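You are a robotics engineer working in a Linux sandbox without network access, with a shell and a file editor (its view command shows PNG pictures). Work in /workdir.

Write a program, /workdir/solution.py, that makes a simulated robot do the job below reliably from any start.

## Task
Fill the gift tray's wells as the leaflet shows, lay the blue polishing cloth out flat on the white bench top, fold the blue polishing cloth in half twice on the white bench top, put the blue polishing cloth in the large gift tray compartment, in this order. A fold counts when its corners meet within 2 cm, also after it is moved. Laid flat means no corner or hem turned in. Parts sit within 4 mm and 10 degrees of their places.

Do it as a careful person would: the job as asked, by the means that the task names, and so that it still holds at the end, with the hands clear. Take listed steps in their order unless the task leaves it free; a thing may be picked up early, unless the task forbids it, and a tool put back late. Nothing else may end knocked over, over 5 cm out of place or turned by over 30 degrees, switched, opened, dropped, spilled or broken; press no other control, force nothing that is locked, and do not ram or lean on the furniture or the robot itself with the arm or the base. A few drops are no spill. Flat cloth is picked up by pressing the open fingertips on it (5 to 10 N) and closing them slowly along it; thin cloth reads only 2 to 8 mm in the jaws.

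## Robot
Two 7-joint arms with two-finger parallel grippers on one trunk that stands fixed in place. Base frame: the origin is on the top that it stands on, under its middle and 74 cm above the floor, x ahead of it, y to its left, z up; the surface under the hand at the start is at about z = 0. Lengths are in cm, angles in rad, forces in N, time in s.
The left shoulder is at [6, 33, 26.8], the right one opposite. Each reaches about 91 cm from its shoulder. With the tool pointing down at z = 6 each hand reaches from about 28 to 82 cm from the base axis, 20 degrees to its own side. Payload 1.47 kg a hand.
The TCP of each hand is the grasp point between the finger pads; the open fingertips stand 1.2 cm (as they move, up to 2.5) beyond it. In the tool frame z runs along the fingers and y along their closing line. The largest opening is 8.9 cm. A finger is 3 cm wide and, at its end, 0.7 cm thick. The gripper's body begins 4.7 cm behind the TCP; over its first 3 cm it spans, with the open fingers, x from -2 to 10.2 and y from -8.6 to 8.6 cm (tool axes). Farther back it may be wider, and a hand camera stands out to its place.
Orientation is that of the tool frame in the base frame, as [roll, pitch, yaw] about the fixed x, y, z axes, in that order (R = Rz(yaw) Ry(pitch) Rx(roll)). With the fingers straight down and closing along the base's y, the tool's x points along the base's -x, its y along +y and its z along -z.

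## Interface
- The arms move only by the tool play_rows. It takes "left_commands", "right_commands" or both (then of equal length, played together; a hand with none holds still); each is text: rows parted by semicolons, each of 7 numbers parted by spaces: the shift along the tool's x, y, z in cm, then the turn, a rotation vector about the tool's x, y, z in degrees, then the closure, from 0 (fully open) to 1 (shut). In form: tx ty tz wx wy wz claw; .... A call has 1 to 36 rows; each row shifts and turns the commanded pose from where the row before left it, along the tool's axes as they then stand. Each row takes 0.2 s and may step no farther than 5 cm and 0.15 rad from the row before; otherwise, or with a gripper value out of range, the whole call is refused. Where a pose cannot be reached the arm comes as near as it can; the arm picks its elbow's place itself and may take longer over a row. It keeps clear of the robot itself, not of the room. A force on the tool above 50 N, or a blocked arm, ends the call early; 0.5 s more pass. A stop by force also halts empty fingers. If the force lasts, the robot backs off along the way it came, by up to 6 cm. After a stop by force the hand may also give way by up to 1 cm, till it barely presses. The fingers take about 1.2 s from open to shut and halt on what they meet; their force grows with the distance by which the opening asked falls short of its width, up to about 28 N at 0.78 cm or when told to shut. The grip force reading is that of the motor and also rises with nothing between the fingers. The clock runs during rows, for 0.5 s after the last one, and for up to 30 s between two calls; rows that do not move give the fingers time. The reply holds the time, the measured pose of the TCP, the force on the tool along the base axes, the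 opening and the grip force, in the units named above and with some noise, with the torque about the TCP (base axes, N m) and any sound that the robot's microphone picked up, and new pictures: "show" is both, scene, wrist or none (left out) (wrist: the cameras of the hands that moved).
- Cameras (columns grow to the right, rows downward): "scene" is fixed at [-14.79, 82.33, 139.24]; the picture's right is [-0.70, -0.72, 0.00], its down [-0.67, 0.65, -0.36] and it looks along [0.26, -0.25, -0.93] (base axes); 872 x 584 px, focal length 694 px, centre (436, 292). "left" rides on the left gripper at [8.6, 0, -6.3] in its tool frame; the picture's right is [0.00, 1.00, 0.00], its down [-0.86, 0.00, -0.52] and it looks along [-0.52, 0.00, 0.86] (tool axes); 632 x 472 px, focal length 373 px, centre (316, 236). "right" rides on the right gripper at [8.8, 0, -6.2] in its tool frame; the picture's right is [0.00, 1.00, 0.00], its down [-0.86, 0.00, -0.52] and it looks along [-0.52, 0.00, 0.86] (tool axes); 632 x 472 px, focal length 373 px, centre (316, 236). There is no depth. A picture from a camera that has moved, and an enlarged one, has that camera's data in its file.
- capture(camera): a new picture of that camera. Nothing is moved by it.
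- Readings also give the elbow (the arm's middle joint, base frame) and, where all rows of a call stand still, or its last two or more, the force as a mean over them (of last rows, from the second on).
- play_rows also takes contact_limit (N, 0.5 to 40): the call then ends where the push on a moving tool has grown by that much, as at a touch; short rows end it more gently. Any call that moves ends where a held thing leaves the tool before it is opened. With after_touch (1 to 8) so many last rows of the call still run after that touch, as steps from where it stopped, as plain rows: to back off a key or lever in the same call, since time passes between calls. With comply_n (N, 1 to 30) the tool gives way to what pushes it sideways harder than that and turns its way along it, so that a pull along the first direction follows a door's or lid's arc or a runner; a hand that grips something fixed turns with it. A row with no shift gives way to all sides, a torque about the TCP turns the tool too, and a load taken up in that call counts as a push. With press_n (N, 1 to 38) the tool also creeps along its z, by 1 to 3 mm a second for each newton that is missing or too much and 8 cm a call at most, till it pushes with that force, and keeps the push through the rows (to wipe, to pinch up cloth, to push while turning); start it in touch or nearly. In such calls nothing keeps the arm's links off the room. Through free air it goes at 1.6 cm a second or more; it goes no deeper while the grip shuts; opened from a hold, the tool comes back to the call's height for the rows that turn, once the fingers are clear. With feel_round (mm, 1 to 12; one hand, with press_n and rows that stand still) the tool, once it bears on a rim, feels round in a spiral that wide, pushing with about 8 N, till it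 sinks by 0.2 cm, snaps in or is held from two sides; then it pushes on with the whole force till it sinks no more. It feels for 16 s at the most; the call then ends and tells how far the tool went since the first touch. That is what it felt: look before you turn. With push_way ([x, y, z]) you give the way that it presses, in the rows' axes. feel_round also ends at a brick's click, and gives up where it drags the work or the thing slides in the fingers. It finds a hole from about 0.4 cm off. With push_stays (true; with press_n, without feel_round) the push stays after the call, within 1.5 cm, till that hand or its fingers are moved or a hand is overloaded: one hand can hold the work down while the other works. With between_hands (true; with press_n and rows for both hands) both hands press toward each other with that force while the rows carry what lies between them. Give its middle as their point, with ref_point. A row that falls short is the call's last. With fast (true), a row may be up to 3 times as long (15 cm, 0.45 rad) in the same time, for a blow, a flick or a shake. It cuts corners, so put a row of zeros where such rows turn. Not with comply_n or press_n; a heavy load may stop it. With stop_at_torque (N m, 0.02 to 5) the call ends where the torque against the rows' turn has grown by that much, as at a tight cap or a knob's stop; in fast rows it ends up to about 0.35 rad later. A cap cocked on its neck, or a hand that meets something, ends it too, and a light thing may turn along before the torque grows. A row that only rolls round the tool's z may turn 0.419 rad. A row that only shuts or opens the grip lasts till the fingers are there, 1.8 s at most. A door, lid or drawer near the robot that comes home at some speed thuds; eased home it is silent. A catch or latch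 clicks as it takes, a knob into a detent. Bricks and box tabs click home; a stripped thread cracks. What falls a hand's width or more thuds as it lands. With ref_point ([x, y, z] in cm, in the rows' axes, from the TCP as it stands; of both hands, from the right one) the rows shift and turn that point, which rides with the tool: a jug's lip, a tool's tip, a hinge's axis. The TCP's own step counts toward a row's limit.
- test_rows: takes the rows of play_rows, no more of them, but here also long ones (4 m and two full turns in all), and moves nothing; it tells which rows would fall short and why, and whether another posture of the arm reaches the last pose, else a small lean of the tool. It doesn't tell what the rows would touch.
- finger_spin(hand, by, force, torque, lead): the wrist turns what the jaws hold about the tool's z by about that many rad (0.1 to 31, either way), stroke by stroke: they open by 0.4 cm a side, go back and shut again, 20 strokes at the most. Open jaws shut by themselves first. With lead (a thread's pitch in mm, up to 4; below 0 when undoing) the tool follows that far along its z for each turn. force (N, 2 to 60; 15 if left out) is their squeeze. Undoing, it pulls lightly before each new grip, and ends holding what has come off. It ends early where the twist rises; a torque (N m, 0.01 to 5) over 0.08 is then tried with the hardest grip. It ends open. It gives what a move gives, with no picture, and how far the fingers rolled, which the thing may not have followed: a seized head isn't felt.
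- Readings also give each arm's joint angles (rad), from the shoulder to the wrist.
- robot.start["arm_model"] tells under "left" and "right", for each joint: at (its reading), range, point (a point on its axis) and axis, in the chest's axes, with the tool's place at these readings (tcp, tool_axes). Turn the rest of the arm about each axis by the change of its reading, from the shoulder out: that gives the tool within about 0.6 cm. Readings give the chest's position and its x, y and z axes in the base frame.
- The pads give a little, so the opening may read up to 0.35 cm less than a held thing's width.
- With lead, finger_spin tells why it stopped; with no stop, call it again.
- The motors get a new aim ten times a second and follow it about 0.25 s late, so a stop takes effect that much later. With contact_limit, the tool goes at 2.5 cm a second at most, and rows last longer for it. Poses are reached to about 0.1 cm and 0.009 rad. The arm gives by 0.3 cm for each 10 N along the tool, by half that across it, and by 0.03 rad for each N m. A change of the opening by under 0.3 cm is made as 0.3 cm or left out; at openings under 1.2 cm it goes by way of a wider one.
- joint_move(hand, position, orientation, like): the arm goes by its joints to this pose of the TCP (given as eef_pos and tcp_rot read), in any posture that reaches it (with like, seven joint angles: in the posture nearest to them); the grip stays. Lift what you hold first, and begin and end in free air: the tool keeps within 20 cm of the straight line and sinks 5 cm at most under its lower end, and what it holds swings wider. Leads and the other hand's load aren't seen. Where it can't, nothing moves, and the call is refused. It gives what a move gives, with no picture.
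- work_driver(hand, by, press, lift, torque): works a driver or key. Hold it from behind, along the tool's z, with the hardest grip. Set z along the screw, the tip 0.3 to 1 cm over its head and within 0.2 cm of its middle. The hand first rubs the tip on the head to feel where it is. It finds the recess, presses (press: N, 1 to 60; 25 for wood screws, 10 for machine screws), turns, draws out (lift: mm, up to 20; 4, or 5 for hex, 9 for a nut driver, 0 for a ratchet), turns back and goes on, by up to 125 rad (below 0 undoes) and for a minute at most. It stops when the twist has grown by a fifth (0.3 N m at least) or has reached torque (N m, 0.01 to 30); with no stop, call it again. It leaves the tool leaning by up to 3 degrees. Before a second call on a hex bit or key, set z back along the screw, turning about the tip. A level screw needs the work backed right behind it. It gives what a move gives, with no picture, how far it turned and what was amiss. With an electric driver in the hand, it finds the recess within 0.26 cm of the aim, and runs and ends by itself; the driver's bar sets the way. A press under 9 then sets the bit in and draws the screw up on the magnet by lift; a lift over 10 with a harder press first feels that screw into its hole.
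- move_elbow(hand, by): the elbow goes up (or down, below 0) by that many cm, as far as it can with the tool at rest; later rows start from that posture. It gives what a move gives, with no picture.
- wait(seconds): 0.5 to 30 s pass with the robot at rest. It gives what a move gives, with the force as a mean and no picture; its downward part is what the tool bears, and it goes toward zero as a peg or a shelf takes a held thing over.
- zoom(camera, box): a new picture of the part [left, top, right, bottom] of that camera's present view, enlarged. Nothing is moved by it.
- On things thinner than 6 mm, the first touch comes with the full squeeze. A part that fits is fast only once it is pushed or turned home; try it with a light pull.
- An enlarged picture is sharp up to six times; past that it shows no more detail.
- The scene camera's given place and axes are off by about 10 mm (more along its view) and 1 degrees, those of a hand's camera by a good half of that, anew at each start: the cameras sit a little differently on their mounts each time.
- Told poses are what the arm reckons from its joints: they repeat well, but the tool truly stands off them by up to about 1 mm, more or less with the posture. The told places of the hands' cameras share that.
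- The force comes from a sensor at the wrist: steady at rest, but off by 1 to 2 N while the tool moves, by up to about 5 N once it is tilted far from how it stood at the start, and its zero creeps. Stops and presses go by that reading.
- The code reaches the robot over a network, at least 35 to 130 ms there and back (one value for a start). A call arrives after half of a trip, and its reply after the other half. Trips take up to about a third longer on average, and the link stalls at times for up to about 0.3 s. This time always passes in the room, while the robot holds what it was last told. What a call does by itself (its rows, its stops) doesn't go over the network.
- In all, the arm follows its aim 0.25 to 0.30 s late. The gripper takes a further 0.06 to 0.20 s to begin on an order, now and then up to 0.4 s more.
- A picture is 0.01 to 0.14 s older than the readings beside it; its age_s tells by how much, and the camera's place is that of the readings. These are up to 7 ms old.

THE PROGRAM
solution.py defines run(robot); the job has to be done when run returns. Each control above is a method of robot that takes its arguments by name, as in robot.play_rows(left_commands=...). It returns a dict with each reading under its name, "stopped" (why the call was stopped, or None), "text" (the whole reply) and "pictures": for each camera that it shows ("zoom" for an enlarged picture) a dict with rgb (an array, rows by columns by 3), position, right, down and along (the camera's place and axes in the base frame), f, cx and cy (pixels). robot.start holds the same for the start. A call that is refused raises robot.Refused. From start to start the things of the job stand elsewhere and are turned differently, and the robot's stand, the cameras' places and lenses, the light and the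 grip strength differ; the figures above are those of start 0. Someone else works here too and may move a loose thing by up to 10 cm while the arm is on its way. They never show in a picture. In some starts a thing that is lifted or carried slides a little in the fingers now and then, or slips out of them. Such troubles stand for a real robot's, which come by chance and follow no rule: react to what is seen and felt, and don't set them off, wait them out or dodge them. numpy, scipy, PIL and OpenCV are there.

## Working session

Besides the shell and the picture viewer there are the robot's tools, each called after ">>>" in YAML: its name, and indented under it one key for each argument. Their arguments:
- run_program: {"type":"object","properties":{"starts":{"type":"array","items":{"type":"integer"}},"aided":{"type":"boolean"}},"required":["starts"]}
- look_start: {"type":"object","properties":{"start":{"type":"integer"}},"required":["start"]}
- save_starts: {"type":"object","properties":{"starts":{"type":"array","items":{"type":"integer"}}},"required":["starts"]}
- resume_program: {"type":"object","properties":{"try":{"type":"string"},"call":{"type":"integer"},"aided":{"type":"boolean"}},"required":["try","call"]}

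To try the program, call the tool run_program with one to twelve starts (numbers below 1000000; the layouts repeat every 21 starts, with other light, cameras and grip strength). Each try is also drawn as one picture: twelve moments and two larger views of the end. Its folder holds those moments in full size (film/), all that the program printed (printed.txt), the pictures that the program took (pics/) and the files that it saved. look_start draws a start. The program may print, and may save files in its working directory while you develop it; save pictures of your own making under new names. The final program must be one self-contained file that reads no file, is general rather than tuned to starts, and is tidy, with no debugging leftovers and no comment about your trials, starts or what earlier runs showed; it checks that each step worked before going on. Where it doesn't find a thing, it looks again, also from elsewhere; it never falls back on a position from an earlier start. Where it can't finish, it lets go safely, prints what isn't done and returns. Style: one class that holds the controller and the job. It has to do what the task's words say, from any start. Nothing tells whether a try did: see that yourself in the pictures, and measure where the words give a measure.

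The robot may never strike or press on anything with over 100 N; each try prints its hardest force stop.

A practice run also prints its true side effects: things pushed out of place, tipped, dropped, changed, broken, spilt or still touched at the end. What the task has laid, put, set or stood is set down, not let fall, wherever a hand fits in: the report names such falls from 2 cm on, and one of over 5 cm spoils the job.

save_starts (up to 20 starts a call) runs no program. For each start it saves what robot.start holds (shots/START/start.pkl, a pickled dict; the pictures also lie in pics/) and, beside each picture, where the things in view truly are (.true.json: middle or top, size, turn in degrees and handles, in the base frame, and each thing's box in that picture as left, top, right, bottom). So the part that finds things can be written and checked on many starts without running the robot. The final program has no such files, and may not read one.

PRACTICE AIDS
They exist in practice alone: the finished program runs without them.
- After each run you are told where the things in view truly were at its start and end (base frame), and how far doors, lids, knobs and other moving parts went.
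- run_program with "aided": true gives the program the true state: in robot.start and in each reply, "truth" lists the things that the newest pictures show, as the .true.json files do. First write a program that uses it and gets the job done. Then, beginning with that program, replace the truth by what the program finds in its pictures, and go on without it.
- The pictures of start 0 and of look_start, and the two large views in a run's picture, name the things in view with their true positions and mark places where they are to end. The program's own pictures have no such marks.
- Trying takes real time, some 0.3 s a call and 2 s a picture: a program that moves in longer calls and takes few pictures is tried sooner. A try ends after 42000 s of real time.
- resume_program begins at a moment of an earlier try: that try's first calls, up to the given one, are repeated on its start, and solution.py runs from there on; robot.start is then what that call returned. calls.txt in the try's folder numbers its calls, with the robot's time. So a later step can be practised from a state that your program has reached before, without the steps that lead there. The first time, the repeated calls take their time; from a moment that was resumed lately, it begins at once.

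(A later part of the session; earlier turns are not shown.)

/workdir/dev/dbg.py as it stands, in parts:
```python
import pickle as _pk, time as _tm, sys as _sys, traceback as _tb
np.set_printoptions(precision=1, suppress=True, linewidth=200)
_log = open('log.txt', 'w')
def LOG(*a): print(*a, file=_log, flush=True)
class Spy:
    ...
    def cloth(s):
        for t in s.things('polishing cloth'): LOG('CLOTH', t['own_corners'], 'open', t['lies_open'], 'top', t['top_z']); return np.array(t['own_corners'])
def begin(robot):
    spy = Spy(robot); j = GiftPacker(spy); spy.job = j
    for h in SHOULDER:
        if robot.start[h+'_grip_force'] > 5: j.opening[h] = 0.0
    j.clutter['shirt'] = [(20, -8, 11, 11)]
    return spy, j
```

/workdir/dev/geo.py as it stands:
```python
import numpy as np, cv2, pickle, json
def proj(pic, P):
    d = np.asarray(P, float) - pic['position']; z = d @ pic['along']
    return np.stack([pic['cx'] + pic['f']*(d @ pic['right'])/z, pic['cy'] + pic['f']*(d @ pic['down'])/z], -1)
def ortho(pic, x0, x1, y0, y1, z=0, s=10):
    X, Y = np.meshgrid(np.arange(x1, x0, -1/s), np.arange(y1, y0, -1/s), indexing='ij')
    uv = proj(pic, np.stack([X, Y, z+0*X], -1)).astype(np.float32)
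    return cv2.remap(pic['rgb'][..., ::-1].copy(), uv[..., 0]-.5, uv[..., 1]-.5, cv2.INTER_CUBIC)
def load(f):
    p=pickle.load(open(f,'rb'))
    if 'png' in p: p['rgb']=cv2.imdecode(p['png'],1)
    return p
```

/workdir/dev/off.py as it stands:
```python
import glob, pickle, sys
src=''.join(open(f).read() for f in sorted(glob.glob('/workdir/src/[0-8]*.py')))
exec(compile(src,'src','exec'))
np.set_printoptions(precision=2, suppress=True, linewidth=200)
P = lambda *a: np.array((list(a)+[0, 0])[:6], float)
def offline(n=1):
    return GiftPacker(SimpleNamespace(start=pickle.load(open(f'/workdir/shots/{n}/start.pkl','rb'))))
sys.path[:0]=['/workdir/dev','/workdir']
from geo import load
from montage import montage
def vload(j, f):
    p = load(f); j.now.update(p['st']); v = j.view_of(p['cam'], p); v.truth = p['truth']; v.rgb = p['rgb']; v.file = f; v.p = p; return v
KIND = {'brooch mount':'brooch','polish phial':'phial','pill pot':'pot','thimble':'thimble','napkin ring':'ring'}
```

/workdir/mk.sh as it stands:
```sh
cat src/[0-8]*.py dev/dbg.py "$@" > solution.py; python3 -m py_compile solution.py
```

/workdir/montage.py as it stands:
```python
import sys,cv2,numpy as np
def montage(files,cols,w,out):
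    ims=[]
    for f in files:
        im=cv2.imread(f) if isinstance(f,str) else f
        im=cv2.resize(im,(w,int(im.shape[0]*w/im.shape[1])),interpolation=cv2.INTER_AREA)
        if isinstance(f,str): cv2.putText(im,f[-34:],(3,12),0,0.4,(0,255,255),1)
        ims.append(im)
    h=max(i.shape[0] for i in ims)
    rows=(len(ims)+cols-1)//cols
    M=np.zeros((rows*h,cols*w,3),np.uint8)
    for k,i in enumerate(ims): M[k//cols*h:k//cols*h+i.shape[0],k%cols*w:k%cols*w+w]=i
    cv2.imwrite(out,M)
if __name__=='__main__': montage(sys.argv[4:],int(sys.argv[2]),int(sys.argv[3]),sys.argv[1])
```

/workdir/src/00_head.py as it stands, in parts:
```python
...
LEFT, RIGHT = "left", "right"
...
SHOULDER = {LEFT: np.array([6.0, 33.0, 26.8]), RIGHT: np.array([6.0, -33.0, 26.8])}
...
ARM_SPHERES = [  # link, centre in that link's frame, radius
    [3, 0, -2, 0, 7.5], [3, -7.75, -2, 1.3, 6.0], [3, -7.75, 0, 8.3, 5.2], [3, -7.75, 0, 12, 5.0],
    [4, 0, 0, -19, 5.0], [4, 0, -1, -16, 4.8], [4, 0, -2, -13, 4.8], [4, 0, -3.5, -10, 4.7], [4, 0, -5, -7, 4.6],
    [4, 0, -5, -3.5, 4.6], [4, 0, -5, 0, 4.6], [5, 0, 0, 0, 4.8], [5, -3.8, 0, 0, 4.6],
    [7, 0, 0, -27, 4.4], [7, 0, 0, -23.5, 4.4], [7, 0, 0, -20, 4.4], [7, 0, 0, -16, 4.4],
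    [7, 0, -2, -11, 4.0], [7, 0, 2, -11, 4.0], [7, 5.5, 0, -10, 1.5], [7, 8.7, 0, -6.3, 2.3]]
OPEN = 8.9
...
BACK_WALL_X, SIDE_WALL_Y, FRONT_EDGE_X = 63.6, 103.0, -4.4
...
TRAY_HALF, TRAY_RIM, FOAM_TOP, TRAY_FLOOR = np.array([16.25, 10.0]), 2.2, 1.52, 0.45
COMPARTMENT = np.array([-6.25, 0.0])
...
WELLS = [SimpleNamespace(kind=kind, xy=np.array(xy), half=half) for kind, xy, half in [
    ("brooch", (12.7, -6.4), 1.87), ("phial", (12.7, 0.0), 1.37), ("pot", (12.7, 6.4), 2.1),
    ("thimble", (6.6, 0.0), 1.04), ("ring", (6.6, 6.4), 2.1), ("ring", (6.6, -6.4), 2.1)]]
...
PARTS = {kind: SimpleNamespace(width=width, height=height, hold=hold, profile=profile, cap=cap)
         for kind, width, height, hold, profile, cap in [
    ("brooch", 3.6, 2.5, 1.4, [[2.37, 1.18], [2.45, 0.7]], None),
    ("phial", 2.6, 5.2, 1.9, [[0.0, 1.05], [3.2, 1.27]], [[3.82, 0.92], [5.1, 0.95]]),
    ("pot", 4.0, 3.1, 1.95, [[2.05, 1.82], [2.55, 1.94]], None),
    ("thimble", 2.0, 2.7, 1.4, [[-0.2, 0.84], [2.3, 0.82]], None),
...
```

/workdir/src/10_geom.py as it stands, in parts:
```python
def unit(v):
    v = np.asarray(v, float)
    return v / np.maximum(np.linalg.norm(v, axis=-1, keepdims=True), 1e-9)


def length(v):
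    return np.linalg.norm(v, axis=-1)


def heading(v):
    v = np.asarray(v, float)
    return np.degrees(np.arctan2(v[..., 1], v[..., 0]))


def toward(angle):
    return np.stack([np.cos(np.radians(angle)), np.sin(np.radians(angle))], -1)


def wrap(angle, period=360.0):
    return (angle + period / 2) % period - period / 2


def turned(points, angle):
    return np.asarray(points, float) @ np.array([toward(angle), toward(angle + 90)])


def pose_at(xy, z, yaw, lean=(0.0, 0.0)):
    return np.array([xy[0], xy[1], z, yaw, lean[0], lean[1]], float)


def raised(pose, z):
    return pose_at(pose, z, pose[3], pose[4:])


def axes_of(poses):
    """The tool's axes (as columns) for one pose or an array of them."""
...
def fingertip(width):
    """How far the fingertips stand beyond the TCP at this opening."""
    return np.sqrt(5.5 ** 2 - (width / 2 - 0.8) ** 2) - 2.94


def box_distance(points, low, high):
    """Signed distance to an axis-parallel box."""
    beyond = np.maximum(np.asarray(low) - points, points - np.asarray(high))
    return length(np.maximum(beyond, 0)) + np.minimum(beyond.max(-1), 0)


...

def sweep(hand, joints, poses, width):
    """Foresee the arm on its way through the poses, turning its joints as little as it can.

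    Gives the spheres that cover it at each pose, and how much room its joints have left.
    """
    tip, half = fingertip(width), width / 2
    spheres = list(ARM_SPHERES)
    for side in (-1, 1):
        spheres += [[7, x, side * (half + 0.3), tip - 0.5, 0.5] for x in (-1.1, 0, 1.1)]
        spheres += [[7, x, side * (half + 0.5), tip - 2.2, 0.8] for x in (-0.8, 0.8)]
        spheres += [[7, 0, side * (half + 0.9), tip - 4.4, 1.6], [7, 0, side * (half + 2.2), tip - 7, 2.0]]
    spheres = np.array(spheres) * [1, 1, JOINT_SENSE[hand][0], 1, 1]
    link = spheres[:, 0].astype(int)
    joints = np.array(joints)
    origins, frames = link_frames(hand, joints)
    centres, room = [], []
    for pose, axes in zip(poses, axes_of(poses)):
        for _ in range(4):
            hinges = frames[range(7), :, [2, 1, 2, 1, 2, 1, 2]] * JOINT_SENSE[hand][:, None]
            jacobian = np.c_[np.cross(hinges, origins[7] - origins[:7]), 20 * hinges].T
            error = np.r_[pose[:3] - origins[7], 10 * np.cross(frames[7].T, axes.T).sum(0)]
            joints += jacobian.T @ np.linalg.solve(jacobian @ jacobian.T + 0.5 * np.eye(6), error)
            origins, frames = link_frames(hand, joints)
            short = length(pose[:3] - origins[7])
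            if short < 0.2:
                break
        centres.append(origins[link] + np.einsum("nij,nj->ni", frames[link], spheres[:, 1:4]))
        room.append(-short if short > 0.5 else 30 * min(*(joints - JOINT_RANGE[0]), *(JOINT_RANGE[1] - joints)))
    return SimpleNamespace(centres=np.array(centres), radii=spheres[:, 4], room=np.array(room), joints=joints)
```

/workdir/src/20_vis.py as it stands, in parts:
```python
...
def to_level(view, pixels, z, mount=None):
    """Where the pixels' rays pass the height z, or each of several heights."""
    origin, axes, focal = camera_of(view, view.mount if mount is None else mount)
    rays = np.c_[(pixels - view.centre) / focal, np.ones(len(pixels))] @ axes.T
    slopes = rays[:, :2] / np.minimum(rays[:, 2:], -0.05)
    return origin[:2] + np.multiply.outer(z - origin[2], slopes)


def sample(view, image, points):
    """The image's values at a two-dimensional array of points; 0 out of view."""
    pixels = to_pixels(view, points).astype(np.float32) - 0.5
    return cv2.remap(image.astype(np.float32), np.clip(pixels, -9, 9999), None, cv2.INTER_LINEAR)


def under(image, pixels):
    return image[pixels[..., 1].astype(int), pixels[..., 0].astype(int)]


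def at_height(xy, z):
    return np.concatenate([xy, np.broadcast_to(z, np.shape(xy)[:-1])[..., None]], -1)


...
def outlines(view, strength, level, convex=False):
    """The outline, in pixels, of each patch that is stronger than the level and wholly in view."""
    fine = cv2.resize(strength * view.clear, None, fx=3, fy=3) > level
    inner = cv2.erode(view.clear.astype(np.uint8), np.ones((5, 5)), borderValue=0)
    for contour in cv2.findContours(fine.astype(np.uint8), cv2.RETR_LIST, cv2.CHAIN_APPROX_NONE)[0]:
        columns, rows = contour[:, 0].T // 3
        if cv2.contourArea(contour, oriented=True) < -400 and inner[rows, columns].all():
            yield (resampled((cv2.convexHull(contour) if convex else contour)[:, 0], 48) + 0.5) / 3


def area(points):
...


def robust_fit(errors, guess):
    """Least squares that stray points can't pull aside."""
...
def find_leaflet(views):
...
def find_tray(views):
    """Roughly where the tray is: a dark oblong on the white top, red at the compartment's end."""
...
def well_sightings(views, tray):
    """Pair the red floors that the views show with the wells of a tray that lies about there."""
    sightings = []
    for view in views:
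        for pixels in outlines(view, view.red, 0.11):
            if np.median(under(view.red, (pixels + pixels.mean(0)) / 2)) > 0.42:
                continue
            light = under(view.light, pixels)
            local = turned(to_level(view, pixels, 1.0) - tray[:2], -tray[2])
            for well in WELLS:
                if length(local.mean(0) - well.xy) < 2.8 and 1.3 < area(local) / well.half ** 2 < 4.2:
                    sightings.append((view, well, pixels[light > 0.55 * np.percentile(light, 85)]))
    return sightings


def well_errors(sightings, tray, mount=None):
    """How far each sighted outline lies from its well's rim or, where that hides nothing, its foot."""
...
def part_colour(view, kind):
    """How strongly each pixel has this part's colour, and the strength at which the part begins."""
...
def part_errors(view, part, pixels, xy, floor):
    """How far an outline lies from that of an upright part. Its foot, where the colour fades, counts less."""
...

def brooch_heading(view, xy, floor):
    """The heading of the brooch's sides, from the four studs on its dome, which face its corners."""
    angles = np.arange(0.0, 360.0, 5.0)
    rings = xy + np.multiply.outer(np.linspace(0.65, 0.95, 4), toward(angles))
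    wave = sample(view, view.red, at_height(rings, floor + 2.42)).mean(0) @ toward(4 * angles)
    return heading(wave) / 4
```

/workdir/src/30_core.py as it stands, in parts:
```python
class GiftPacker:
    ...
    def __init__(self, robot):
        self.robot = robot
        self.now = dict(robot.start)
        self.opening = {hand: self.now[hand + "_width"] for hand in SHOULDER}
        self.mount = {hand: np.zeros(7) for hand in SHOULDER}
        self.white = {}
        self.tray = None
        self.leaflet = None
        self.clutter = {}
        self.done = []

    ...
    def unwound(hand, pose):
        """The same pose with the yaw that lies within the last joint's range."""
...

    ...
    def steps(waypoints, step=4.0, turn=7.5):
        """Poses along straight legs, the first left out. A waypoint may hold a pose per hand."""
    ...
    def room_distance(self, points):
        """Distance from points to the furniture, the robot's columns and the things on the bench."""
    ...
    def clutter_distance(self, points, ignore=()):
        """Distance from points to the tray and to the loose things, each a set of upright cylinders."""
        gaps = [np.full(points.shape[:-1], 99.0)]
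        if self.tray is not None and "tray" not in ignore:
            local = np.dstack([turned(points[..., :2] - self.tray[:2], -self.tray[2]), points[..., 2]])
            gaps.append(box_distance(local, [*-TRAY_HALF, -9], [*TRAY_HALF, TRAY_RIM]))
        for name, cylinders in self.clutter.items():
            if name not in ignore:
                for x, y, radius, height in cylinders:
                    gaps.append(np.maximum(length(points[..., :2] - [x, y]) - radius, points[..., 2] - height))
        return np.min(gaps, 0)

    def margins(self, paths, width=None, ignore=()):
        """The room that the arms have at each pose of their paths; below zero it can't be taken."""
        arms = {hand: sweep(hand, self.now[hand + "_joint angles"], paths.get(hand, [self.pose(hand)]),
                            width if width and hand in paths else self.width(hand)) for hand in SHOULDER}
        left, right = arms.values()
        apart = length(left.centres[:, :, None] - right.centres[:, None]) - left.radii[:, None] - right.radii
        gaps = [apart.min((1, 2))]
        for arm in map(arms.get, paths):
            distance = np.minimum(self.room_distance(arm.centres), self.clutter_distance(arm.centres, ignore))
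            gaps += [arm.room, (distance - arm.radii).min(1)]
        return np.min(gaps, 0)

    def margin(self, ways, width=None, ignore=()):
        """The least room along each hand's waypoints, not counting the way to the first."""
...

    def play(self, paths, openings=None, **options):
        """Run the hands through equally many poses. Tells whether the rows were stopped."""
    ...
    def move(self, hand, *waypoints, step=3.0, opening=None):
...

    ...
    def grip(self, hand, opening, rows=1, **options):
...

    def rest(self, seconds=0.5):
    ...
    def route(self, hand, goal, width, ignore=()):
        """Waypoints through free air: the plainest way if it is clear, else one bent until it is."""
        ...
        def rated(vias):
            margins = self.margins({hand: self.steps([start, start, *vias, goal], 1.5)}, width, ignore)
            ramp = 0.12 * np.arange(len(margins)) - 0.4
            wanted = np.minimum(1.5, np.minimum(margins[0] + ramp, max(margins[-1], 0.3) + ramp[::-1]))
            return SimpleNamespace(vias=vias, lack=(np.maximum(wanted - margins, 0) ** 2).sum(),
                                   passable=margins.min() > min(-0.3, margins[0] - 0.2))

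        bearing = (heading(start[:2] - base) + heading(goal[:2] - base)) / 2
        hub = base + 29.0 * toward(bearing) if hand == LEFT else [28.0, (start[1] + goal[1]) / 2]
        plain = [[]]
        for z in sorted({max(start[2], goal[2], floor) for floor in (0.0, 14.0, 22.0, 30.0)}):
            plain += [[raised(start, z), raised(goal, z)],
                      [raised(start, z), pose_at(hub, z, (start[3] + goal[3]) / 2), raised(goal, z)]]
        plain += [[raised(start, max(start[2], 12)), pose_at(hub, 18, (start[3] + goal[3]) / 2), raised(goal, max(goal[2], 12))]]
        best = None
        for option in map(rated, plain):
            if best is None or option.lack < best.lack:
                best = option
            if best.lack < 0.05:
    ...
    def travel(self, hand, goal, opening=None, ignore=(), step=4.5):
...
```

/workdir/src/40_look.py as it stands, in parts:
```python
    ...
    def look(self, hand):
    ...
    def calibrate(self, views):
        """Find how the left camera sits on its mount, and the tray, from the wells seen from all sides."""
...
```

```bash
cd /workdir && python3 - <<'E'
s=open('src/10_geom.py').read()
s=s.replace("def box_distance",'''def tip_pose(xy, z, yaw, lean=(0.0, 0.0), width=0.2):
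    """The pose that has the middle of the fingertips at this place."""
    pose = pose_at(xy, z, yaw, lean)
    pose[:3] -= fingertip(width) * axes_of(pose)[:, 2]
    return pose


def shifted(pose, xy=(0.0, 0.0), z=0.0):
    return pose + pose_at(xy, z, 0.0)


def box_distance''')
s=s.replace("def sweep(hand, joints, poses, width):","def sweep(hand, joints, poses, width, load):").replace("spheres = list(ARM_SPHERES)","spheres = ARM_SPHERES + load")
open('src/10_geom.py','w').write(s)

s=open('src/30_core.py').read()
s=s.replace("        self.white = {}\n","        self.load = {hand: [] for hand in SHOULDER}\n        self.white = {}\n").replace("        self.done = []","        self.loose = []\n        self.filled = set()\n        self.done = []")
s=s.replace("""width if width and hand in paths else self.width(hand)) for hand in SHOULDER}""","""width if width and hand in paths else self.width(hand), self.load[hand]) for hand in SHOULDER}""")
a=s.index("        for name, cylinders in self.clutter.items():"); b=s.index("    def margins")
s=s[:a]+'''        upright = [(part.kind, part.xy, part.floor) for part in self.loose if "parts" not in ignore and not part.taken]
        upright += [(WELLS[index].kind, self.on_tray(WELLS[index].xy), TRAY_FLOOR) for index in self.filled]
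        cylinders = [[*xy, PARTS[kind].width * (0.62 if kind == "brooch" else 0.5), floor + PARTS[kind].height]
                     for kind, xy, floor in upright]
        cylinders += [row for name, rows in self.clutter.items() if name not in ignore for row in rows]
        if cylinders:
            x, y, radius, height = np.transpose(cylinders)
            low = points[..., 2] < height.max() + 8
            near = points[low][:, None]
            distance = np.maximum(length(near[..., :2] - np.c_[x, y]) - radius, near[..., 2] - height)
            gaps[0][low] = distance.min(1)
        return np.min(gaps, 0)

    def on_tray(self, local):
        return self.tray[:2] + turned(local, self.tray[2])

'''+s[b:]
s=s.replace("wanted = np.minimum(1.5,","wanted = np.minimum(1.2,")
s=s.replace("""        plain = [[]]
""","""        aside = turned(unit(goal[:2] - start[:2]), 90)
        plain = [[]] + [[shifted((start + goal) / 2, by * aside)] for by in (5, -5, 10, -10)]
""")
open('src/30_core.py','w').write(s)

s=open('src/20_vis.py').read()
a=s.index("    fine = cv2.resize(strength"); b=s.index("            yield (resampled")
s=s[:a]+'''    fine = np.uint8(cv2.resize(strength, None, fx=3, fy=3) > level)
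    for contour in cv2.findContours(fine, cv2.RETR_LIST, cv2.CHAIN_APPROX_NONE)[0]:
        inside = contour.min() > 3 and (contour < np.array(fine.shape[::-1]) - 4).all()
        if inside and cv2.contourArea(contour, oriented=True) < -400:
'''+s[b:]
s=s.replace("light = under(view.light, pixels)","light = under(view.light * view.clear, pixels)")
s+='''

def top_view(view, image, middle, half, z, cell=0.2):
    """The image as seen from straight above at the height z, and the place of each of its cells."""
    marks = np.arange(-half, half, cell)
    places = middle + np.dstack(np.meshgrid(marks, marks))
    return sample(view, image, at_height(places, z)), places


def largest_patch(mask):
    count, labels, stats, _ = cv2.connectedComponentsWithStats(np.uint8(mask))
    return np.uint8(labels == 1 + stats[1:, cv2.CC_STAT_AREA].argmax()) if count > 1 else np.uint8(mask)


def heap_cylinders(view, mask, height):
    """Upright cylinders that cover a heap of cloth, which rises from its edges."""
    above, places = top_view(view, mask, view.origin[:2], 45, 1.0, 0.5)
    heap = largest_patch(cv2.morphologyEx(np.uint8(above > 0.5), cv2.MORPH_OPEN, np.ones((3, 3))))
    depth = 0.5 * cv2.distanceTransform(heap, cv2.DIST_L2, 3)[::4, ::4]
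    if (depth > 0).sum() < 12:
        return []
    return [[*xy, 1.2, height * min(1.0, 0.1 + inward / 5)] for xy, inward in zip(places[::4, ::4][depth > 0], depth[depth > 0])]
'''
open('src/20_vis.py','w').write(s)
s=open('src/00_head.py').read()
s+="CARRY_LIFT = 4.6\n"
open('src/00_head.py','w').write(s)
E
cat >> src/40_look.py <<'E'

    def track_tray(self, view, wanted):
        """Set the tray's place right by the empty wells in view. Tells whether the wanted one is among them."""
        sightings = well_sightings([view], self.tray)
        if not any(well is wanted for _, well, _ in sightings):
            return False
        fit = robust_fit(lambda tray: np.r_[well_errors(sightings, tray), 0.05 * (tray[2] - self.tray[2])], self.tray)
        if np.percentile(abs(fit.fun), 80) > 0.1:
            return False
        self.tray = fit.x
        return True

    def floors_at(self, xy):
        """The heights that a part at this place may stand on, the likeliest first."""
        local = turned(xy - self.tray[:2], -self.tray[2])
        return TRAY_FLOOR if (abs(local) < TRAY_HALF).all() else 0.0

    def parts_in(self, view, kinds=PARTS, floor=None):
        """The upright parts that a view shows, on the bench or the tray unless their floor is given."""
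        found = []
        for kind in kinds:
            shape = PARTS[kind]
            for pixels in outlines(view, *part_colour(view, kind), convex=not shape.cap):
                flat = to_level(view, pixels, 2.2 + (floor or 0.0))
                xy = flat.mean(0)
                sight = np.linspace([*xy, 2.2 + (floor or 0.0)], view.origin, 30)
                if not 0.12 < area(flat) / shape.width ** 2 < 2.0 or xy[0] < FRONT_EDGE_X or self.room_distance(sight).min() < 0.3:
                    continue
                z = self.floors_at(xy) if floor is None else floor
                fit = robust_fit(lambda place: part_errors(view, shape, pixels, place, z), xy)
                error = np.percentile(abs(fit.fun), 75)
                if error < 0.08 + 0.002 * length(sight[0] - view.origin):
                    turn = brooch_heading(view, fit.x, z) if kind == "brooch" else None
                    found.append(SimpleNamespace(kind=kind, xy=fit.x, floor=z, turn=turn, error=error, taken=False))
        return found

    def take_stock(self, view):
        """Note the parts in view as seated or loose. Gives the loose ones."""
        fresh = []
        for part in self.parts_in(view):
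            seats = {index for index, well in enumerate(WELLS)
                     if well.kind == part.kind and length(self.on_tray(well.xy) - part.xy) < 0.35}
            self.filled |= seats
            if not seats:
                fresh.append(part)
        self.loose = fresh + [old for old in self.loose if all(length(old.xy - new.xy) > 2.0 for new in fresh)]
        return fresh
E
sed -i 's/floors_at/floor_at/; s/The heights that a part at this place may stand on, the likeliest first./The height that a part at this place stands on./' src/40_look.py
cat > src/50_parts.py <<'E'

    # ------------------------------------------------------------------ filling the wells

    def look_from(self, hand, poses, opening=OPEN):
        """Views from those of the poses that are free."""
        for pose in poses:
            if self.margin({hand: [pose, pose]}) > 0.5:
                self.travel(hand, pose, opening)
                yield self.look(hand)

    def best_way(self, hand, ways, width, ignore=(), costs=0.0, least=-0.3):
        """Of several ways, one that has room and needs little turning of the wrist."""
        margins = np.array([self.margin({hand: way}, width, ignore) for way in ways])
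        turns = np.array([abs(way[0][3] - self.pose(hand)[3]) + 10 * length(way[0][4:]) for way in ways])
        best = np.argmax(np.minimum(margins, 1.2) - turns / 800 - costs)
        if margins[best] < least:
            raise RuntimeError(f"no room for the {hand} hand")
        return ways[best]

    def survey(self, nudge=(0.0, 0.0), opening=OPEN):
        """Look over the bench, and find the leaflet, the tray and the cloth."""
        poses = [shifted(np.array(pose, float), nudge) for pose in SURVEY_POSES]
        views = list(self.look_from(LEFT, poses, opening))
        leaflet, tray = find_leaflet(views), find_tray(views)
        self.leaflet = self.leaflet if leaflet is None else leaflet
        if tray is not None and (self.tray is None or length((tray - self.tray) * [1, 1, 0.2]) > 1.5):
            self.tray = tray
        self.clutter["cloth"] = max((heap_cylinders(view, view.blue > 0.15, 6.5) for view in views), key=len)
        return views

    def find_bearings(self):
        """Learn where everything stands, and how the left camera sits."""
        self.travel(RIGHT, RIGHT_READY, OPEN)
        view = self.look(RIGHT)
        self.clutter["laundry"] = heap_cylinders(view, view.yellow > 0.2, 12.0)
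        for nudge in NUDGES:
            views = self.survey(nudge)
            if self.tray is None or self.leaflet is None:
                continue
            wells = self.on_tray([9.6, 0.0])
            sides = [pose_at(wells + 1.5 * toward(yaw), z, yaw) for yaw, z in [(0, 10), (-90, 13), (-250, 13), (-180, 10)]]
            views += self.look_from(LEFT, sides)
            if self.calibrate(views):
                for view in views:
                    self.take_stock(view)
                return
        raise RuntimeError("the tray and its leaflet weren't found")

    def seek(self, kind):
        """A loose part of this kind; where none is known, look for it anew, from other places each time."""
        for nudge in [None, *NUDGES]:
            if nudge is not None:
                views = self.survey(nudge)
                self.loose = []
                for view in views:
                    self.take_stock(view)
            for part in self.loose:
                if part.kind == kind:
                    return part
        raise RuntimeError(f"no upright {kind} was found")

    def yaws_for(self, xy, turn):
        """The yaws at which the left hand can take a round part, or a square one with this heading."""
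        yaws = np.arange(0, 360, 15) if turn is None else turn + np.arange(0, 360, 90)
        return [self.unwound(LEFT, pose_at(xy, 0, yaw))[3] for yaw in yaws]

    def way_onto(self, part, opening):
        """From where the camera sees the part well, down to the grasp; leaning, if the window sill is in the way."""
        shape = PARTS[part.kind]
        ways = [[tip_pose(part.xy + ahead * toward(yaw), part.floor + shape.hold + up, yaw, share * np.array(lean), shape.width)
                 for ahead, up, share in [(beyond, CARRY_LIFT, 1.0), (0, CARRY_LIFT, 1.0), (0, 1.5, 0.7), (0, 0, 0)]]
                for yaw in self.yaws_for(part.xy, part.turn)
                for beyond, lean in [(2.0, (0, 0)), (0.0, (0, -8)), (0.0, (-12, 5)), (0.0, (-25, 5))]]
        return self.best_way(LEFT, ways, opening, ["tray"] * (part.floor > 0))

    def held_place(self, view, hold):
        """Where the camera sees the held part, ahead of the fingers' middle and to their left; None if it doesn't."""
        pose = self.pose(LEFT)
        for part in self.parts_in(view, [hold.kind], pose[2] - hold.drop):
            if length(part.xy - pose[:2]) < 1.0:
                return turned(part.xy - pose[:2], -pose[3])
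        return None

    def pick_up(self, kind):
        """Grip a part of this kind and lift it. Gives how it is held, or None if that didn't work."""
        part, shape = self.seek(kind), PARTS[kind]
        part.taken = True
        opening = shape.width + 1.5
        way = self.way_onto(part, opening)
        self.travel(LEFT, way[0], opening)
        self.loose = [other for other in self.loose if other is not part]
        seen = [new for new in self.take_stock(self.look(LEFT)) if new.kind == kind and length(new.xy - part.xy) < 0.8]
        if not seen or (kind == "brooch" and abs(wrap(seen[0].turn - part.turn, 90)) > 10):
            return None
        seen[0].taken = True
        turn = wrap(seen[0].turn - part.turn, 90) if kind == "brooch" else 0.0
        way = np.array(way[1:]) + pose_at(seen[0].xy - part.xy, 0, turn)
        self.move(LEFT, way[0])
        if not self.play({LEFT: self.steps(way, 0.5, 4)}, contact_limit=4):
            self.move(LEFT, way[-1])
            self.grip(LEFT, shape.width - 0.9, 3)
            self.rest()
            pose = self.pose(LEFT)
            hold = SimpleNamespace(kind=kind, drop=pose[2] - part.floor, ahead=(seen[0].xy - pose[:2]) @ toward(pose[3]),
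                                   turn=pose[3] - part.turn - turn if kind == "brooch" else None)
            hold.seen = self.held_place(self.look(LEFT), hold)
            if -0.45 < self.width(LEFT) - shape.width < 0.15 and hold.seen is not None and abs(hold.seen[0] - hold.ahead) < 0.4:
                self.loose = [other for other in self.loose if not other.taken]
                if not self.play({LEFT: self.steps(way[::-1], 1.5, 5)}):
                    self.load[LEFT] = [[7, *(shape.width / 2 - 0.5) * toward(angle), hold.drop - 0.5, 0.5] for angle in range(0, 360, 60)]
                    return hold
        self.grip(LEFT, opening)
        self.move(LEFT, way[0], step=1.5)
        return None

    def carry(self, goal):
        """Travel with a part in the left hand. Tells whether it is still there."""
        width = self.width(LEFT)
        stopped = self.play({LEFT: self.steps([self.pose(LEFT), *self.route(LEFT, goal, width)], 3.0)})
        return not stopped and self.width(LEFT) > width - 0.4

    def lower(self, hand, z, force, step=0.2):
        """Go down to the height z. Tells whether the hand touched something on the way."""
        pose = self.pose(hand)
        return self.play({hand: self.steps([pose, raised(pose, z)], step)}, contact_limit=force)

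    def let_go(self, hold):
        self.load[LEFT] = []
        self.grip(LEFT, PARTS[hold.kind].width + 0.5)
        self.move(LEFT, raised(self.pose(LEFT), max(self.pose(LEFT)[2], hold.drop + CARRY_LIFT + 0.5)), step=1.5)

    def set_aside(self, hold):
        """Stand a badly held part in the empty compartment, to take it anew from there."""
        place = self.on_tray(COMPARTMENT + [2.0, 0.0])
        if self.carry(self.unwound(LEFT, pose_at(place, hold.drop + CARRY_LIFT, self.pose(LEFT)[3]))):
            self.lower(LEFT, hold.drop + TRAY_FLOOR - 0.2, 3, 0.3)

    def insert(self, well, hold):
        """Lower the held part into its well, feeling for the opening if it meets the rim."""
        yaw, seat = self.pose(LEFT)[3], hold.drop + TRAY_FLOOR
        if hold.turn is not None:
            yaw += wrap(self.tray[2] - yaw, 90)
        for miss in [(0, 0), (0.12, 0), (-0.12, 0), (0, 0.12), (0, -0.12)]:
            over = pose_at(self.on_tray(well.xy) + turned(np.subtract(miss, [hold.ahead, 0]), yaw), hold.drop + FOAM_TOP + 0.4, yaw)
            self.move(LEFT, raised(over, max(over[2], self.pose(LEFT)[2])), over, step=1.2)
            self.move(LEFT, over)
            self.lower(LEFT, seat - 0.3, 2.5, 0.12)
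            if self.pose(LEFT)[2] < seat + 0.6:
                if self.pose(LEFT)[2] > seat + 0.15:
                    self.lower(LEFT, seat - 0.1, 5, 0.1)
                return True
            self.move(LEFT, over)
            if self.has_slid(self.look(LEFT), hold):
                break
        self.move(LEFT, raised(over, hold.drop + CARRY_LIFT))
        return False

    def has_slid(self, view, hold):
        place = self.held_place(view, hold)
        return place is None or abs(place[0] - hold.seen[0]) > 0.12

    def deliver(self, well, hold):
        """Carry the held part to its well and seat it, or else set it down safely."""
        for _ in range(3):
            xy = self.on_tray(well.xy)
            yaws = self.yaws_for(xy, None if hold.turn is None else self.tray[2])
            ways = [[pose_at(xy + ahead * toward(yaw), hold.drop + up, yaw)
                     for ahead, up in [(2.5, CARRY_LIFT), (0, CARRY_LIFT), (0, TRAY_FLOOR)]] for yaw in yaws]
            twists = 0 if hold.turn is None else abs(wrap(np.array(yaws) - hold.turn - self.tray[2]))
            lookout = self.best_way(LEFT, ways, self.width(LEFT) + 0.6, ["tray"], twists / 300)[0]
            if not self.carry(lookout):
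                break
            view = self.look(LEFT)
            if self.track_tray(view, well):
                if not self.has_slid(view, hold) and self.insert(well, hold):
                    self.let_go(hold)
                    self.move(LEFT, raised(lookout, 11.0))
                    return
                break
            self.survey(opening=None)
        if self.width(LEFT) > PARTS[hold.kind].width - 0.6:
            self.set_aside(hold)
        self.let_go(hold)

    def fill_wells(self):
        for index, well in enumerate(WELLS):
            for _ in range(8):
                hold = self.pick_up(well.kind)
                if hold:
                    self.deliver(well, hold)
                    self.take_stock(self.look(LEFT))
                if index in self.filled:
                    break
            else:
                raise RuntimeError(f"the {well.kind} couldn't be seated")
E
cat >> src/00_head.py <<'E'

# Where the hands wait and look from, and how far aside they go to look again.
RIGHT_READY = np.array([27.0, -4.0, 26.0, -120.0, 0.0, 0.0])
SURVEY_POSES = [[22, 70, 32, 0, -22, 0], [32, 52, 34, -90, 0, -18], [20, 83, 34, -90, 0, -18]]
NUDGES = [(0.0, 0.0), (-5.0, -9.0), (6.0, -3.0)]
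E
cat > dev/e27.py <<'E'
def run(robot):
    s, j = begin(robot); j.clutter = {}
    def wrapm(name):
        f = getattr(j, name)
        def g(*a, **k):
            r = f(*a, **k)
            with np.printoptions(precision=2): LOG('   =', name, r, j.tray if name == 'track_tray' else '')
            return r
        setattr(j, name, g)
    for n in ('held_place', 'pick_up', 'insert', 'track_tray', 'calibrate', 'take_stock'): wrapm(n)
    try:
        j.find_bearings(); j.fill_wells()
    except RuntimeError as e: LOG('FAIL', _tb.format_exc()); print('FAIL', e)
    LOG('FILLED', j.filled)
E
sed -i 's/^np.set_printoptions(precision=1/np.set_printoptions(precision=2/' dev/dbg.py
cat > tmp/w5.py <<'E'
exec(open('dev/off.py').read()); exec(open('dev/tp.py').read()); cal=pickle.load(open('tmp/cal.pkl','rb')); import time
for d,(tray,mount) in cal.items():
    j=offline(); j.mount[LEFT][:]=mount; j.tray=tray; V=[vload(j,f) for f in sorted(glob.glob(d+'/c*.pkl'))[:7]]; j.leaflet=find_leaflet(V[:3]); t0=time.time()
    j.clutter["cloth"] = max((heap_cylinders(view, view.blue > 0.15, 6.5) for view in V[:3]), key=len)
    n=[len(j.take_stock(v)) for v in V]; T=[t for v in V for t in v.truth]; o=[]
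    for p in j.loose:
        e=min(length(p.xy-t['centre'][:2]) for t in T if KIND.get(t['name'])==p.kind); p.taken=True; w=PARTS[p.kind].width+1.5
        try: way=j.way_onto(p,w); o.append(f"{p.kind[:3]} {e:.1f} y{way[0][3]:.0f} l{length(way[0][4:]):.0f} m{j.margin({LEFT:way},w):.1f}")
        except RuntimeError: o.append(f'{p.kind} {e:.1f} NOROOM {p.xy}')
        p.taken=False
    print(d[-7:],n,len(j.clutter['cloth']),round(time.time()-t0),'|'.join(o))
E
python3 tmp/w5.py
```

```text
_start0 [3, 2, 5, 0, 1, 0, 0] 56 3 rin 0.1 y-255 l0 m4.5|phi 0.1 y-255 l0 m2.0|pot 0.1 y-255 l0 m2.5|thi 0.1 y-255 l13 m2.6|rin 0.2 y-255 l0 m1.6|bro 0.3 y-245 l8 m2.6
start10 [3, 3, 4, 0, 0, 0, 0] 54 2 phi 0.1 y-255 l0 m2.4|pot 0.2 y-255 l0 m2.4|thi 0.2 y-255 l13 m0.6|rin 0.1 y-255 l0 m2.0|brooch 0.2 NOROOM [13.06 96.83]
start11 [4, 4, 5, 1, 1, 0, 1] 56 3 bro 0.1 y-230 l8 m2.5|rin 0.0 y-225 l0 m1.3|phi 0.1 y-255 l0 m2.8|pot 0.0 NOROOM [29.1 33.1]|thi 0.1 y-240 l0 m1.3|rin 0.2 y-150 l0 m1.4
start14 [3, 3, 5, 1, 1, 0, 0] 55 3 rin 0.1 y-255 l0 m1.5|phi 0.0 y-255 l0 m2.7|pot 0.1 y-150 l8 m0.7|thi 0.2 y-255 l0 m1.5|rin 0.2 y-255 l0 m3.0|bro 0.1 y-204 l0 m1.7
start16 [4, 3, 6, 0, 2, 0, 1] 57 3 bro 0.1 y-192 l0 m2.0|rin 0.1 y-255 l0 m1.5|rin 0.0 y-255 l0 m2.0|phial 18.6 NOROOM [24.63 47.51]|phi 0.1 y-255 l0 m1.5|pot 0.1 y-150 l0 m1.1|thi 0.1 y-255 l0 m1.7
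start17 [4, 2, 5, 0, 1, 0, 1] 54 3 bro 0.0 y-241 l0 m2.1|rin 0.1 y-255 l0 m2.0|phi 0.0 y-315 l0 m1.0|pot 0.1 y-255 l0 m2.2|thi 0.2 y-315 l0 m0.3|rin 0.1 y-255 l0 m1.4
start18 [3, 2, 6, 1, 1, 0, 2] 55 3 bro 0.2 y-210 l0 m6.1|rin 0.1 y-255 l0 m1.4|phial 10.5 NOROOM [22.92 42.68]|phi 0.1 y-165 l0 m1.3|pot 0.1 y-255 l0 m3.7|thi 0.2 y-255 l13 m1.8|rin 0.1 y-255 l0 m3.7
_start2 [3, 4, 6, 0, 2, 1, 1] 55 4 bro 0.0 y-276 l0 m3.0|phi 0.1 y-240 l0 m2.2|rin 0.1 y-255 l0 m1.7|phial 22.3 NOROOM [21.89 41.83]|pot 0.2 y-195 l0 m1.3|thi 0.2 y-255 l13 m1.4|rin 0.1 y-255 l0 m1.8
_start3 [3, 4, 4, 0, 1, 1, 0] 55 3 bro 14.0 y-273 l0 m-0.2|rin 0.1 y-255 l0 m3.5|phi 0.1 y-300 l0 m1.1|thi 0.1 y-255 l13 m1.6|rin 0.1 y-255 l0 m2.0|bro 0.1 y-180 l0 m1.1
_start4 [4, 4, 5, 0, 1, 0, 1] 57 3 bro 0.1 y-201 l8 m1.1|rin 0.1 y-255 l0 m4.1|phi 0.1 y-255 l0 m1.2|pot 0.1 y-255 l13 m1.8|thi 0.1 y-285 l0 m1.7|rin 0.1 y-300 l0 m1.6
_start6 [4, 4, 6, 2, 1, 0, 0] 55 3 rin 0.1 y-255 l0 m1.2|rin 0.2 y-300 l0 m1.5|phial 11.8 NOROOM [21.75 44.16]|phi 0.1 y-195 l0 m1.3|pot 0.2 y-270 l0 m2.3|thi 0.3 y-255 l0 m2.3|bro 0.0 y-154 l0 m5.4
_start9 [4, 1, 7, 0, 0, 0, 1] 54 4 bro 0.1 y51 l8 m-0.3|phial 24.9 NOROOM [24.76 43.99]|phi 0.1 y-285 l8 m0.5|phial 25.2 NOROOM [24.52 47.36]|pot 0.2 y-255 l0 m3.1|thi 0.2 y-255 l0 m2.1|rin 0.1 y-180 l0 m1.5|rin 0.1 y-255 l0 m1.9
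```

```bash
cd /workdir && cat > tmp/w6.py <<'E'
exec(open('dev/off.py').read()); cal=pickle.load(open('tmp/cal.pkl','rb'))
def bh(view, xy, floor):
    angles = np.arange(0.0, 360.0, 1.0)
    out, along = toward(angles)[:, None], toward(angles + 90)[:, None] * np.linspace(-1.5, 1.5, 16)[:, None]
    sides = np.array([sample(view, view.light, at_height(xy + r * out + along, floor + 2.1)).mean(1) for r in np.arange(1.55, 2.1, 0.04)])
    return angles[(abs(sides[2:] - sides[:-2]).max(0)).reshape(4, -1).sum(0).argmax()]
for d,(tray,mount) in cal.items():
    j=offline(); j.mount[LEFT][:]=mount; j.tray=tray; V=[vload(j,f) for f in sorted(glob.glob(d+'/c*.pkl'))]; j.leaflet=find_leaflet(V[:3]); t=[t for v in V for t in v.truth if 'brooch' in t['name']][0]
    print(d[-7:],[(int(length(v.origin-t['centre'])),int(wrap(p.turn-t['yaw'],90)),int(wrap(bh(v,p.xy,0)-t['yaw'],90))) if length(p.xy-t['centre'][:2])<1 else (v.file,p) for v in V for p in j.parts_in(v,['brooch'])])
E
python3 tmp/w6.py
```

```text
_start0 [(42, -2, 1)]
start10 [(42, -29, 0)]
start11 [(42, 42, 0), (29, -39, 0)]
start14 [(44, -10, 1), (18, 14, 1)]
start16 [(41, -2, 0), (29, 26, 1), (18, -1, 0)]
start17 [(42, -21, 0), (30, -38, 0)]
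start18 [(41, -16, 0), (34, -18, -2), (18, -7, 0)]
_start2 [(41, -39, 1), (26, 23, -38), (30, -7, 0), (18, -3, 0)]
_start3 [(44, 19, 1), ('runs/043_start3/c019.pkl', namespace(kind='brooch', xy=array([15.64, 87.26]), floor=0.45, turn=np.float64(-2.7590573463858115), error=np.float64(0.11005236141838459), taken=False))]
_start4 [(43, -10, 0), (34, -29, 0)]
_start6 [(44, 7, 0), (18, 6, -1)]
_start9 [(42, 12, 0), (33, 35, -1)]
```

```bash
cd /workdir && python3 - <<'E'
s=open('src/20_vis.py').read()
a=s.index('def brooch_heading'); b=s.index('def top_view')
s=s[:a]+'''def stands_out(view, kind, pixels):
    """Whether a patch is more than a shade within cloth or lining of a like colour."""
    halo = np.clip(1.35 * pixels - 0.35 * pixels.mean(0), 0, 2 * view.centre - 1)
    return np.median(under({"brooch": view.red, "phial": view.blue}.get(kind, view.yellow), halo)) < 0.13


def brooch_heading(view, xy, floor):
    """The heading at which all four sides of a square meet edges of the brooch's top."""
    angles = np.arange(0.0, 360.0, 0.5)
    out, along = toward(angles)[:, None], toward(angles + 90)[:, None] * np.linspace(-1.5, 1.5, 16)[:, None]
    shades = np.array([sample(view, view.light, at_height(xy + radius * out + along, floor + 2.1)).mean(1)
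                       for radius in np.arange(1.55, 2.1, 0.04)])
    edges = np.sqrt(abs(shades[2:] - shades[:-2]).max(0))
    return angles[edges.reshape(4, -1).sum(0).argmax()]


'''+s[b:]
open('src/20_vis.py','w').write(s)
s=open('src/40_look.py').read()
s=s.replace("""                if not 0.12 < area(flat) / shape.width ** 2 < 2.0 or xy[0] < FRONT_EDGE_X or self.room_distance(sight).min() < 0.3:
""","""                on_bench = xy[0] > FRONT_EDGE_X and self.room_distance(sight).min() > 0.3
                if not (on_bench and 0.12 < area(flat) / shape.width ** 2 < 2.0 and stands_out(view, kind, pixels)):
""")
open('src/40_look.py','w').write(s)
s=open('src/10_geom.py').read()
s=s.replace("else 30 * min(","else 12 * min(")
open('src/10_geom.py','w').write(s)
s=open('src/50_parts.py').read()
a=s.index('    def way_onto'); b=s.index('    def held_place')
s=s[:a]+'''    def way_onto(self, part, opening):
        """From where the camera sees the part well, down to the grasp; askew only where there is no other room."""
        shape = PARTS[part.kind]

        def way(yaw, beyond, lean, last):
            return [tip_pose(part.xy + ahead * toward(yaw), part.floor + shape.hold + up, yaw, np.multiply(share, lean), shape.width)
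                    for ahead, up, share in [(beyond, CARRY_LIFT, 1), (0, CARRY_LIFT, 1), (0, 1.5, max(last, 0.7)), (0, 0, last)]]

        yaws, outward = self.yaws_for(part.xy, part.turn), unit(part.xy - SHOULDER[LEFT][:2])
        square = [way(yaw, beyond, lean, 0) for yaw in yaws
                  for beyond, lean in [(2, (0, 0)), (0, (0, -8)), (0, (-12, 5)), (0, (-25, 5))]]
        if part.turn is not None:
            yaws = yaws + self.yaws_for(part.xy, part.turn - 18) + self.yaws_for(part.xy, part.turn + 18)
        askew = [way(yaw, 0, lean, 0.7) for yaw in yaws for lean in (16 * outward, -16 * outward)]
        costs = np.repeat([0.0, 1.1], [len(square), len(askew)])
        return self.best_way(LEFT, square + askew, opening, ["tray"] * (part.floor > 0), costs)

'''+s[b:]
a=s.index('    def pick_up'); b=s.index('    def carry')
s=s[:a]+'''    def approach(self, kind, opening):
        """Go above a part of this kind and see it from there. Gives the part and the way down, if it is still there."""
        known = self.seek(kind)
        self.loose = [part for part in self.loose if part is not known]
        way = np.array(self.way_onto(known, opening))
        self.travel(LEFT, way[0], opening)
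        for part in self.take_stock(self.look(LEFT)):
            turn = wrap(part.turn - known.turn, 90) if part.kind == kind == "brooch" else 0.0
            if part.kind == kind and length(part.xy - known.xy) < 0.6 and abs(turn) < 6:
                return part, way[1:] + pose_at(part.xy - known.xy, 0, turn)
        return None, None

    def pick_up(self, kind):
        """Grip a part of this kind and lift it. Gives how it is held, or None if that didn't work."""
        width = PARTS[kind].width
        part, way = self.approach(kind, width + 1.5)
        if part is None:
            return None
        self.move(LEFT, way[0])
        if not self.play({LEFT: self.steps(way, 0.5, 4)}, contact_limit=4):
            self.move(LEFT, way[-1])
            self.grip(LEFT, width - 0.9, 3)
            view, pose = self.look(LEFT), self.pose(LEFT)
            hold = SimpleNamespace(kind=kind, drop=pose[2] - part.floor, ahead=(part.xy - pose[:2]) @ toward(pose[3]),
                                   turn=None if part.turn is None else pose[3] - wrap(part.turn - self.tray[2], 90))
            hold.seen = self.held_place(view, hold)
            hold.square = (length(pose[4:]) < 2 and self.width(LEFT) < width + 0.1
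                           and hold.seen is not None and abs(hold.seen[0] - hold.ahead) < 0.4)
            if self.width(LEFT) > width - 0.5:
                self.loose = [other for other in self.loose if other is not part]
                self.load[LEFT] = [[7, *(width / 2 - 0.5) * toward(angle), hold.drop - 0.5, 0.5] for angle in range(0, 360, 60)]
                if not self.play({LEFT: self.steps(way[::-1], 1.5, 5)}):
                    return hold
        self.load[LEFT] = []
        self.grip(LEFT, width + 1.5)
        self.move(LEFT, way[0], step=1.5)
        return None

'''+s[b:]
s=s.replace("abs(wrap(np.array(yaws) - hold.turn - self.tray[2]))","abs(wrap(np.array(yaws) - hold.turn))")
s=s.replace("        for _ in range(3):\n            xy = self.on_tray(well.xy)","        for _ in range(3 if hold.square else 0):\n            xy = self.on_tray(well.xy)")
open('src/50_parts.py','w').write(s)
E
python3 tmp/w5.py; sh mk.sh dev/tp.py dev/e27.py
```

```text
_start0 [3, 2, 5, 0, 1, 0, 0] 56 4 rin 0.1 y-255 l0 m4.5|phi 0.1 y-255 l0 m2.0|pot 0.1 y-285 l0 m1.2|thi 0.1 y-255 l13 m2.2|rin 0.2 y-255 l0 m1.6|bro 0.3 y-241 l8 m2.5
start10 [3, 3, 4, 0, 0, 0, 0] 54 3 phi 0.1 y-255 l0 m2.4|pot 0.2 y-255 l0 m2.4|thi 0.2 y-255 l13 m0.6|rin 0.1 y-255 l0 m2.0|bro 0.2 y-252 l8 m1.6
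start11 [4, 4, 5, 1, 1, 0, 1] 56 4 bro 0.1 y-280 l0 m1.4|rin 0.0 y-225 l0 m1.3|phi 0.1 y-255 l0 m2.8|pot 0.0 y-270 l16 m1.2|thi 0.1 y-240 l0 m1.3|rin 0.2 y-150 l0 m1.4
start14 [3, 3, 5, 1, 1, 0, 0] 55 4 rin 0.1 y-255 l0 m1.5|phi 0.0 y-255 l0 m2.7|pot 0.1 y-150 l8 m0.7|thi 0.2 y-255 l0 m1.5|rin 0.2 y-255 l0 m3.0|bro 0.1 y-193 l0 m1.7
start16 [4, 3, 5, 0, 2, 0, 1] 57 4 bro 0.1 y-218 l0 m2.1|rin 0.1 y-255 l0 m1.5|rin 0.0 y-255 l0 m2.0|phi 0.1 y-255 l0 m1.5|pot 0.1 y-150 l0 m1.1|thi 0.1 y-255 l0 m1.7
start17 [4, 2, 5, 0, 1, 0, 1] 54 4 bro 0.0 y-202 l0 m1.7|rin 0.1 y-255 l0 m2.0|phi 0.0 y-315 l0 m1.0|pot 0.1 y-255 l0 m2.2|thi 0.2 y-315 l0 m0.3|rin 0.1 y-255 l0 m1.4
start18 [3, 2, 5, 1, 1, 0, 2] 55 4 bro 0.2 y-194 l0 m6.1|rin 0.1 y-255 l0 m1.4|phi 0.1 y-165 l0 m1.3|pot 0.1 y-255 l0 m3.7|thi 0.2 y-255 l13 m1.8|rin 0.1 y-255 l0 m3.7
_start2 [3, 4, 5, 0, 2, 1, 1] 55 4 bro 0.0 y-268 l0 m3.0|phi 0.1 y-240 l0 m2.2|rin 0.1 y-255 l0 m1.7|pot 0.2 y-195 l0 m1.3|thi 0.2 y-255 l13 m1.4|rin 0.1 y-255 l0 m1.8
_start3 [3, 4, 4, 0, 1, 0, 0] 55 3 rin 0.1 y-255 l0 m3.5|phi 0.1 y-300 l0 m1.1|thi 0.1 y-255 l13 m1.6|rin 0.1 y-255 l0 m2.0|bro 0.1 y-200 l8 m1.5
_start4 [4, 4, 5, 0, 1, 0, 1] 57 4 bro 0.1 y-264 l8 m3.1|rin 0.1 y-255 l0 m2.5|phi 0.1 y-255 l0 m1.2|pot 0.1 y-255 l13 m1.8|thi 0.1 y-375 l0 m0.9|rin 0.1 y-300 l0 m1.6
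_start6 [4, 4, 5, 2, 1, 0, 0] 55 4 rin 0.1 y-255 l0 m1.2|rin 0.2 y-300 l0 m1.5|phi 0.1 y-195 l0 m1.3|pot 0.2 y-270 l0 m2.3|thi 0.3 y-255 l0 m1.9|bro 0.0 y-161 l0 m5.1
_start9 [4, 1, 5, 0, 0, 0, 1] 54 4 bro 0.1 y-255 l8 m0.5|phi 0.1 y-285 l8 m0.5|pot 0.2 y-255 l0 m3.1|thi 0.2 y-255 l0 m2.1|rin 0.1 y-180 l0 m1.5|rin 0.1 y-255 l0 m1.9
```

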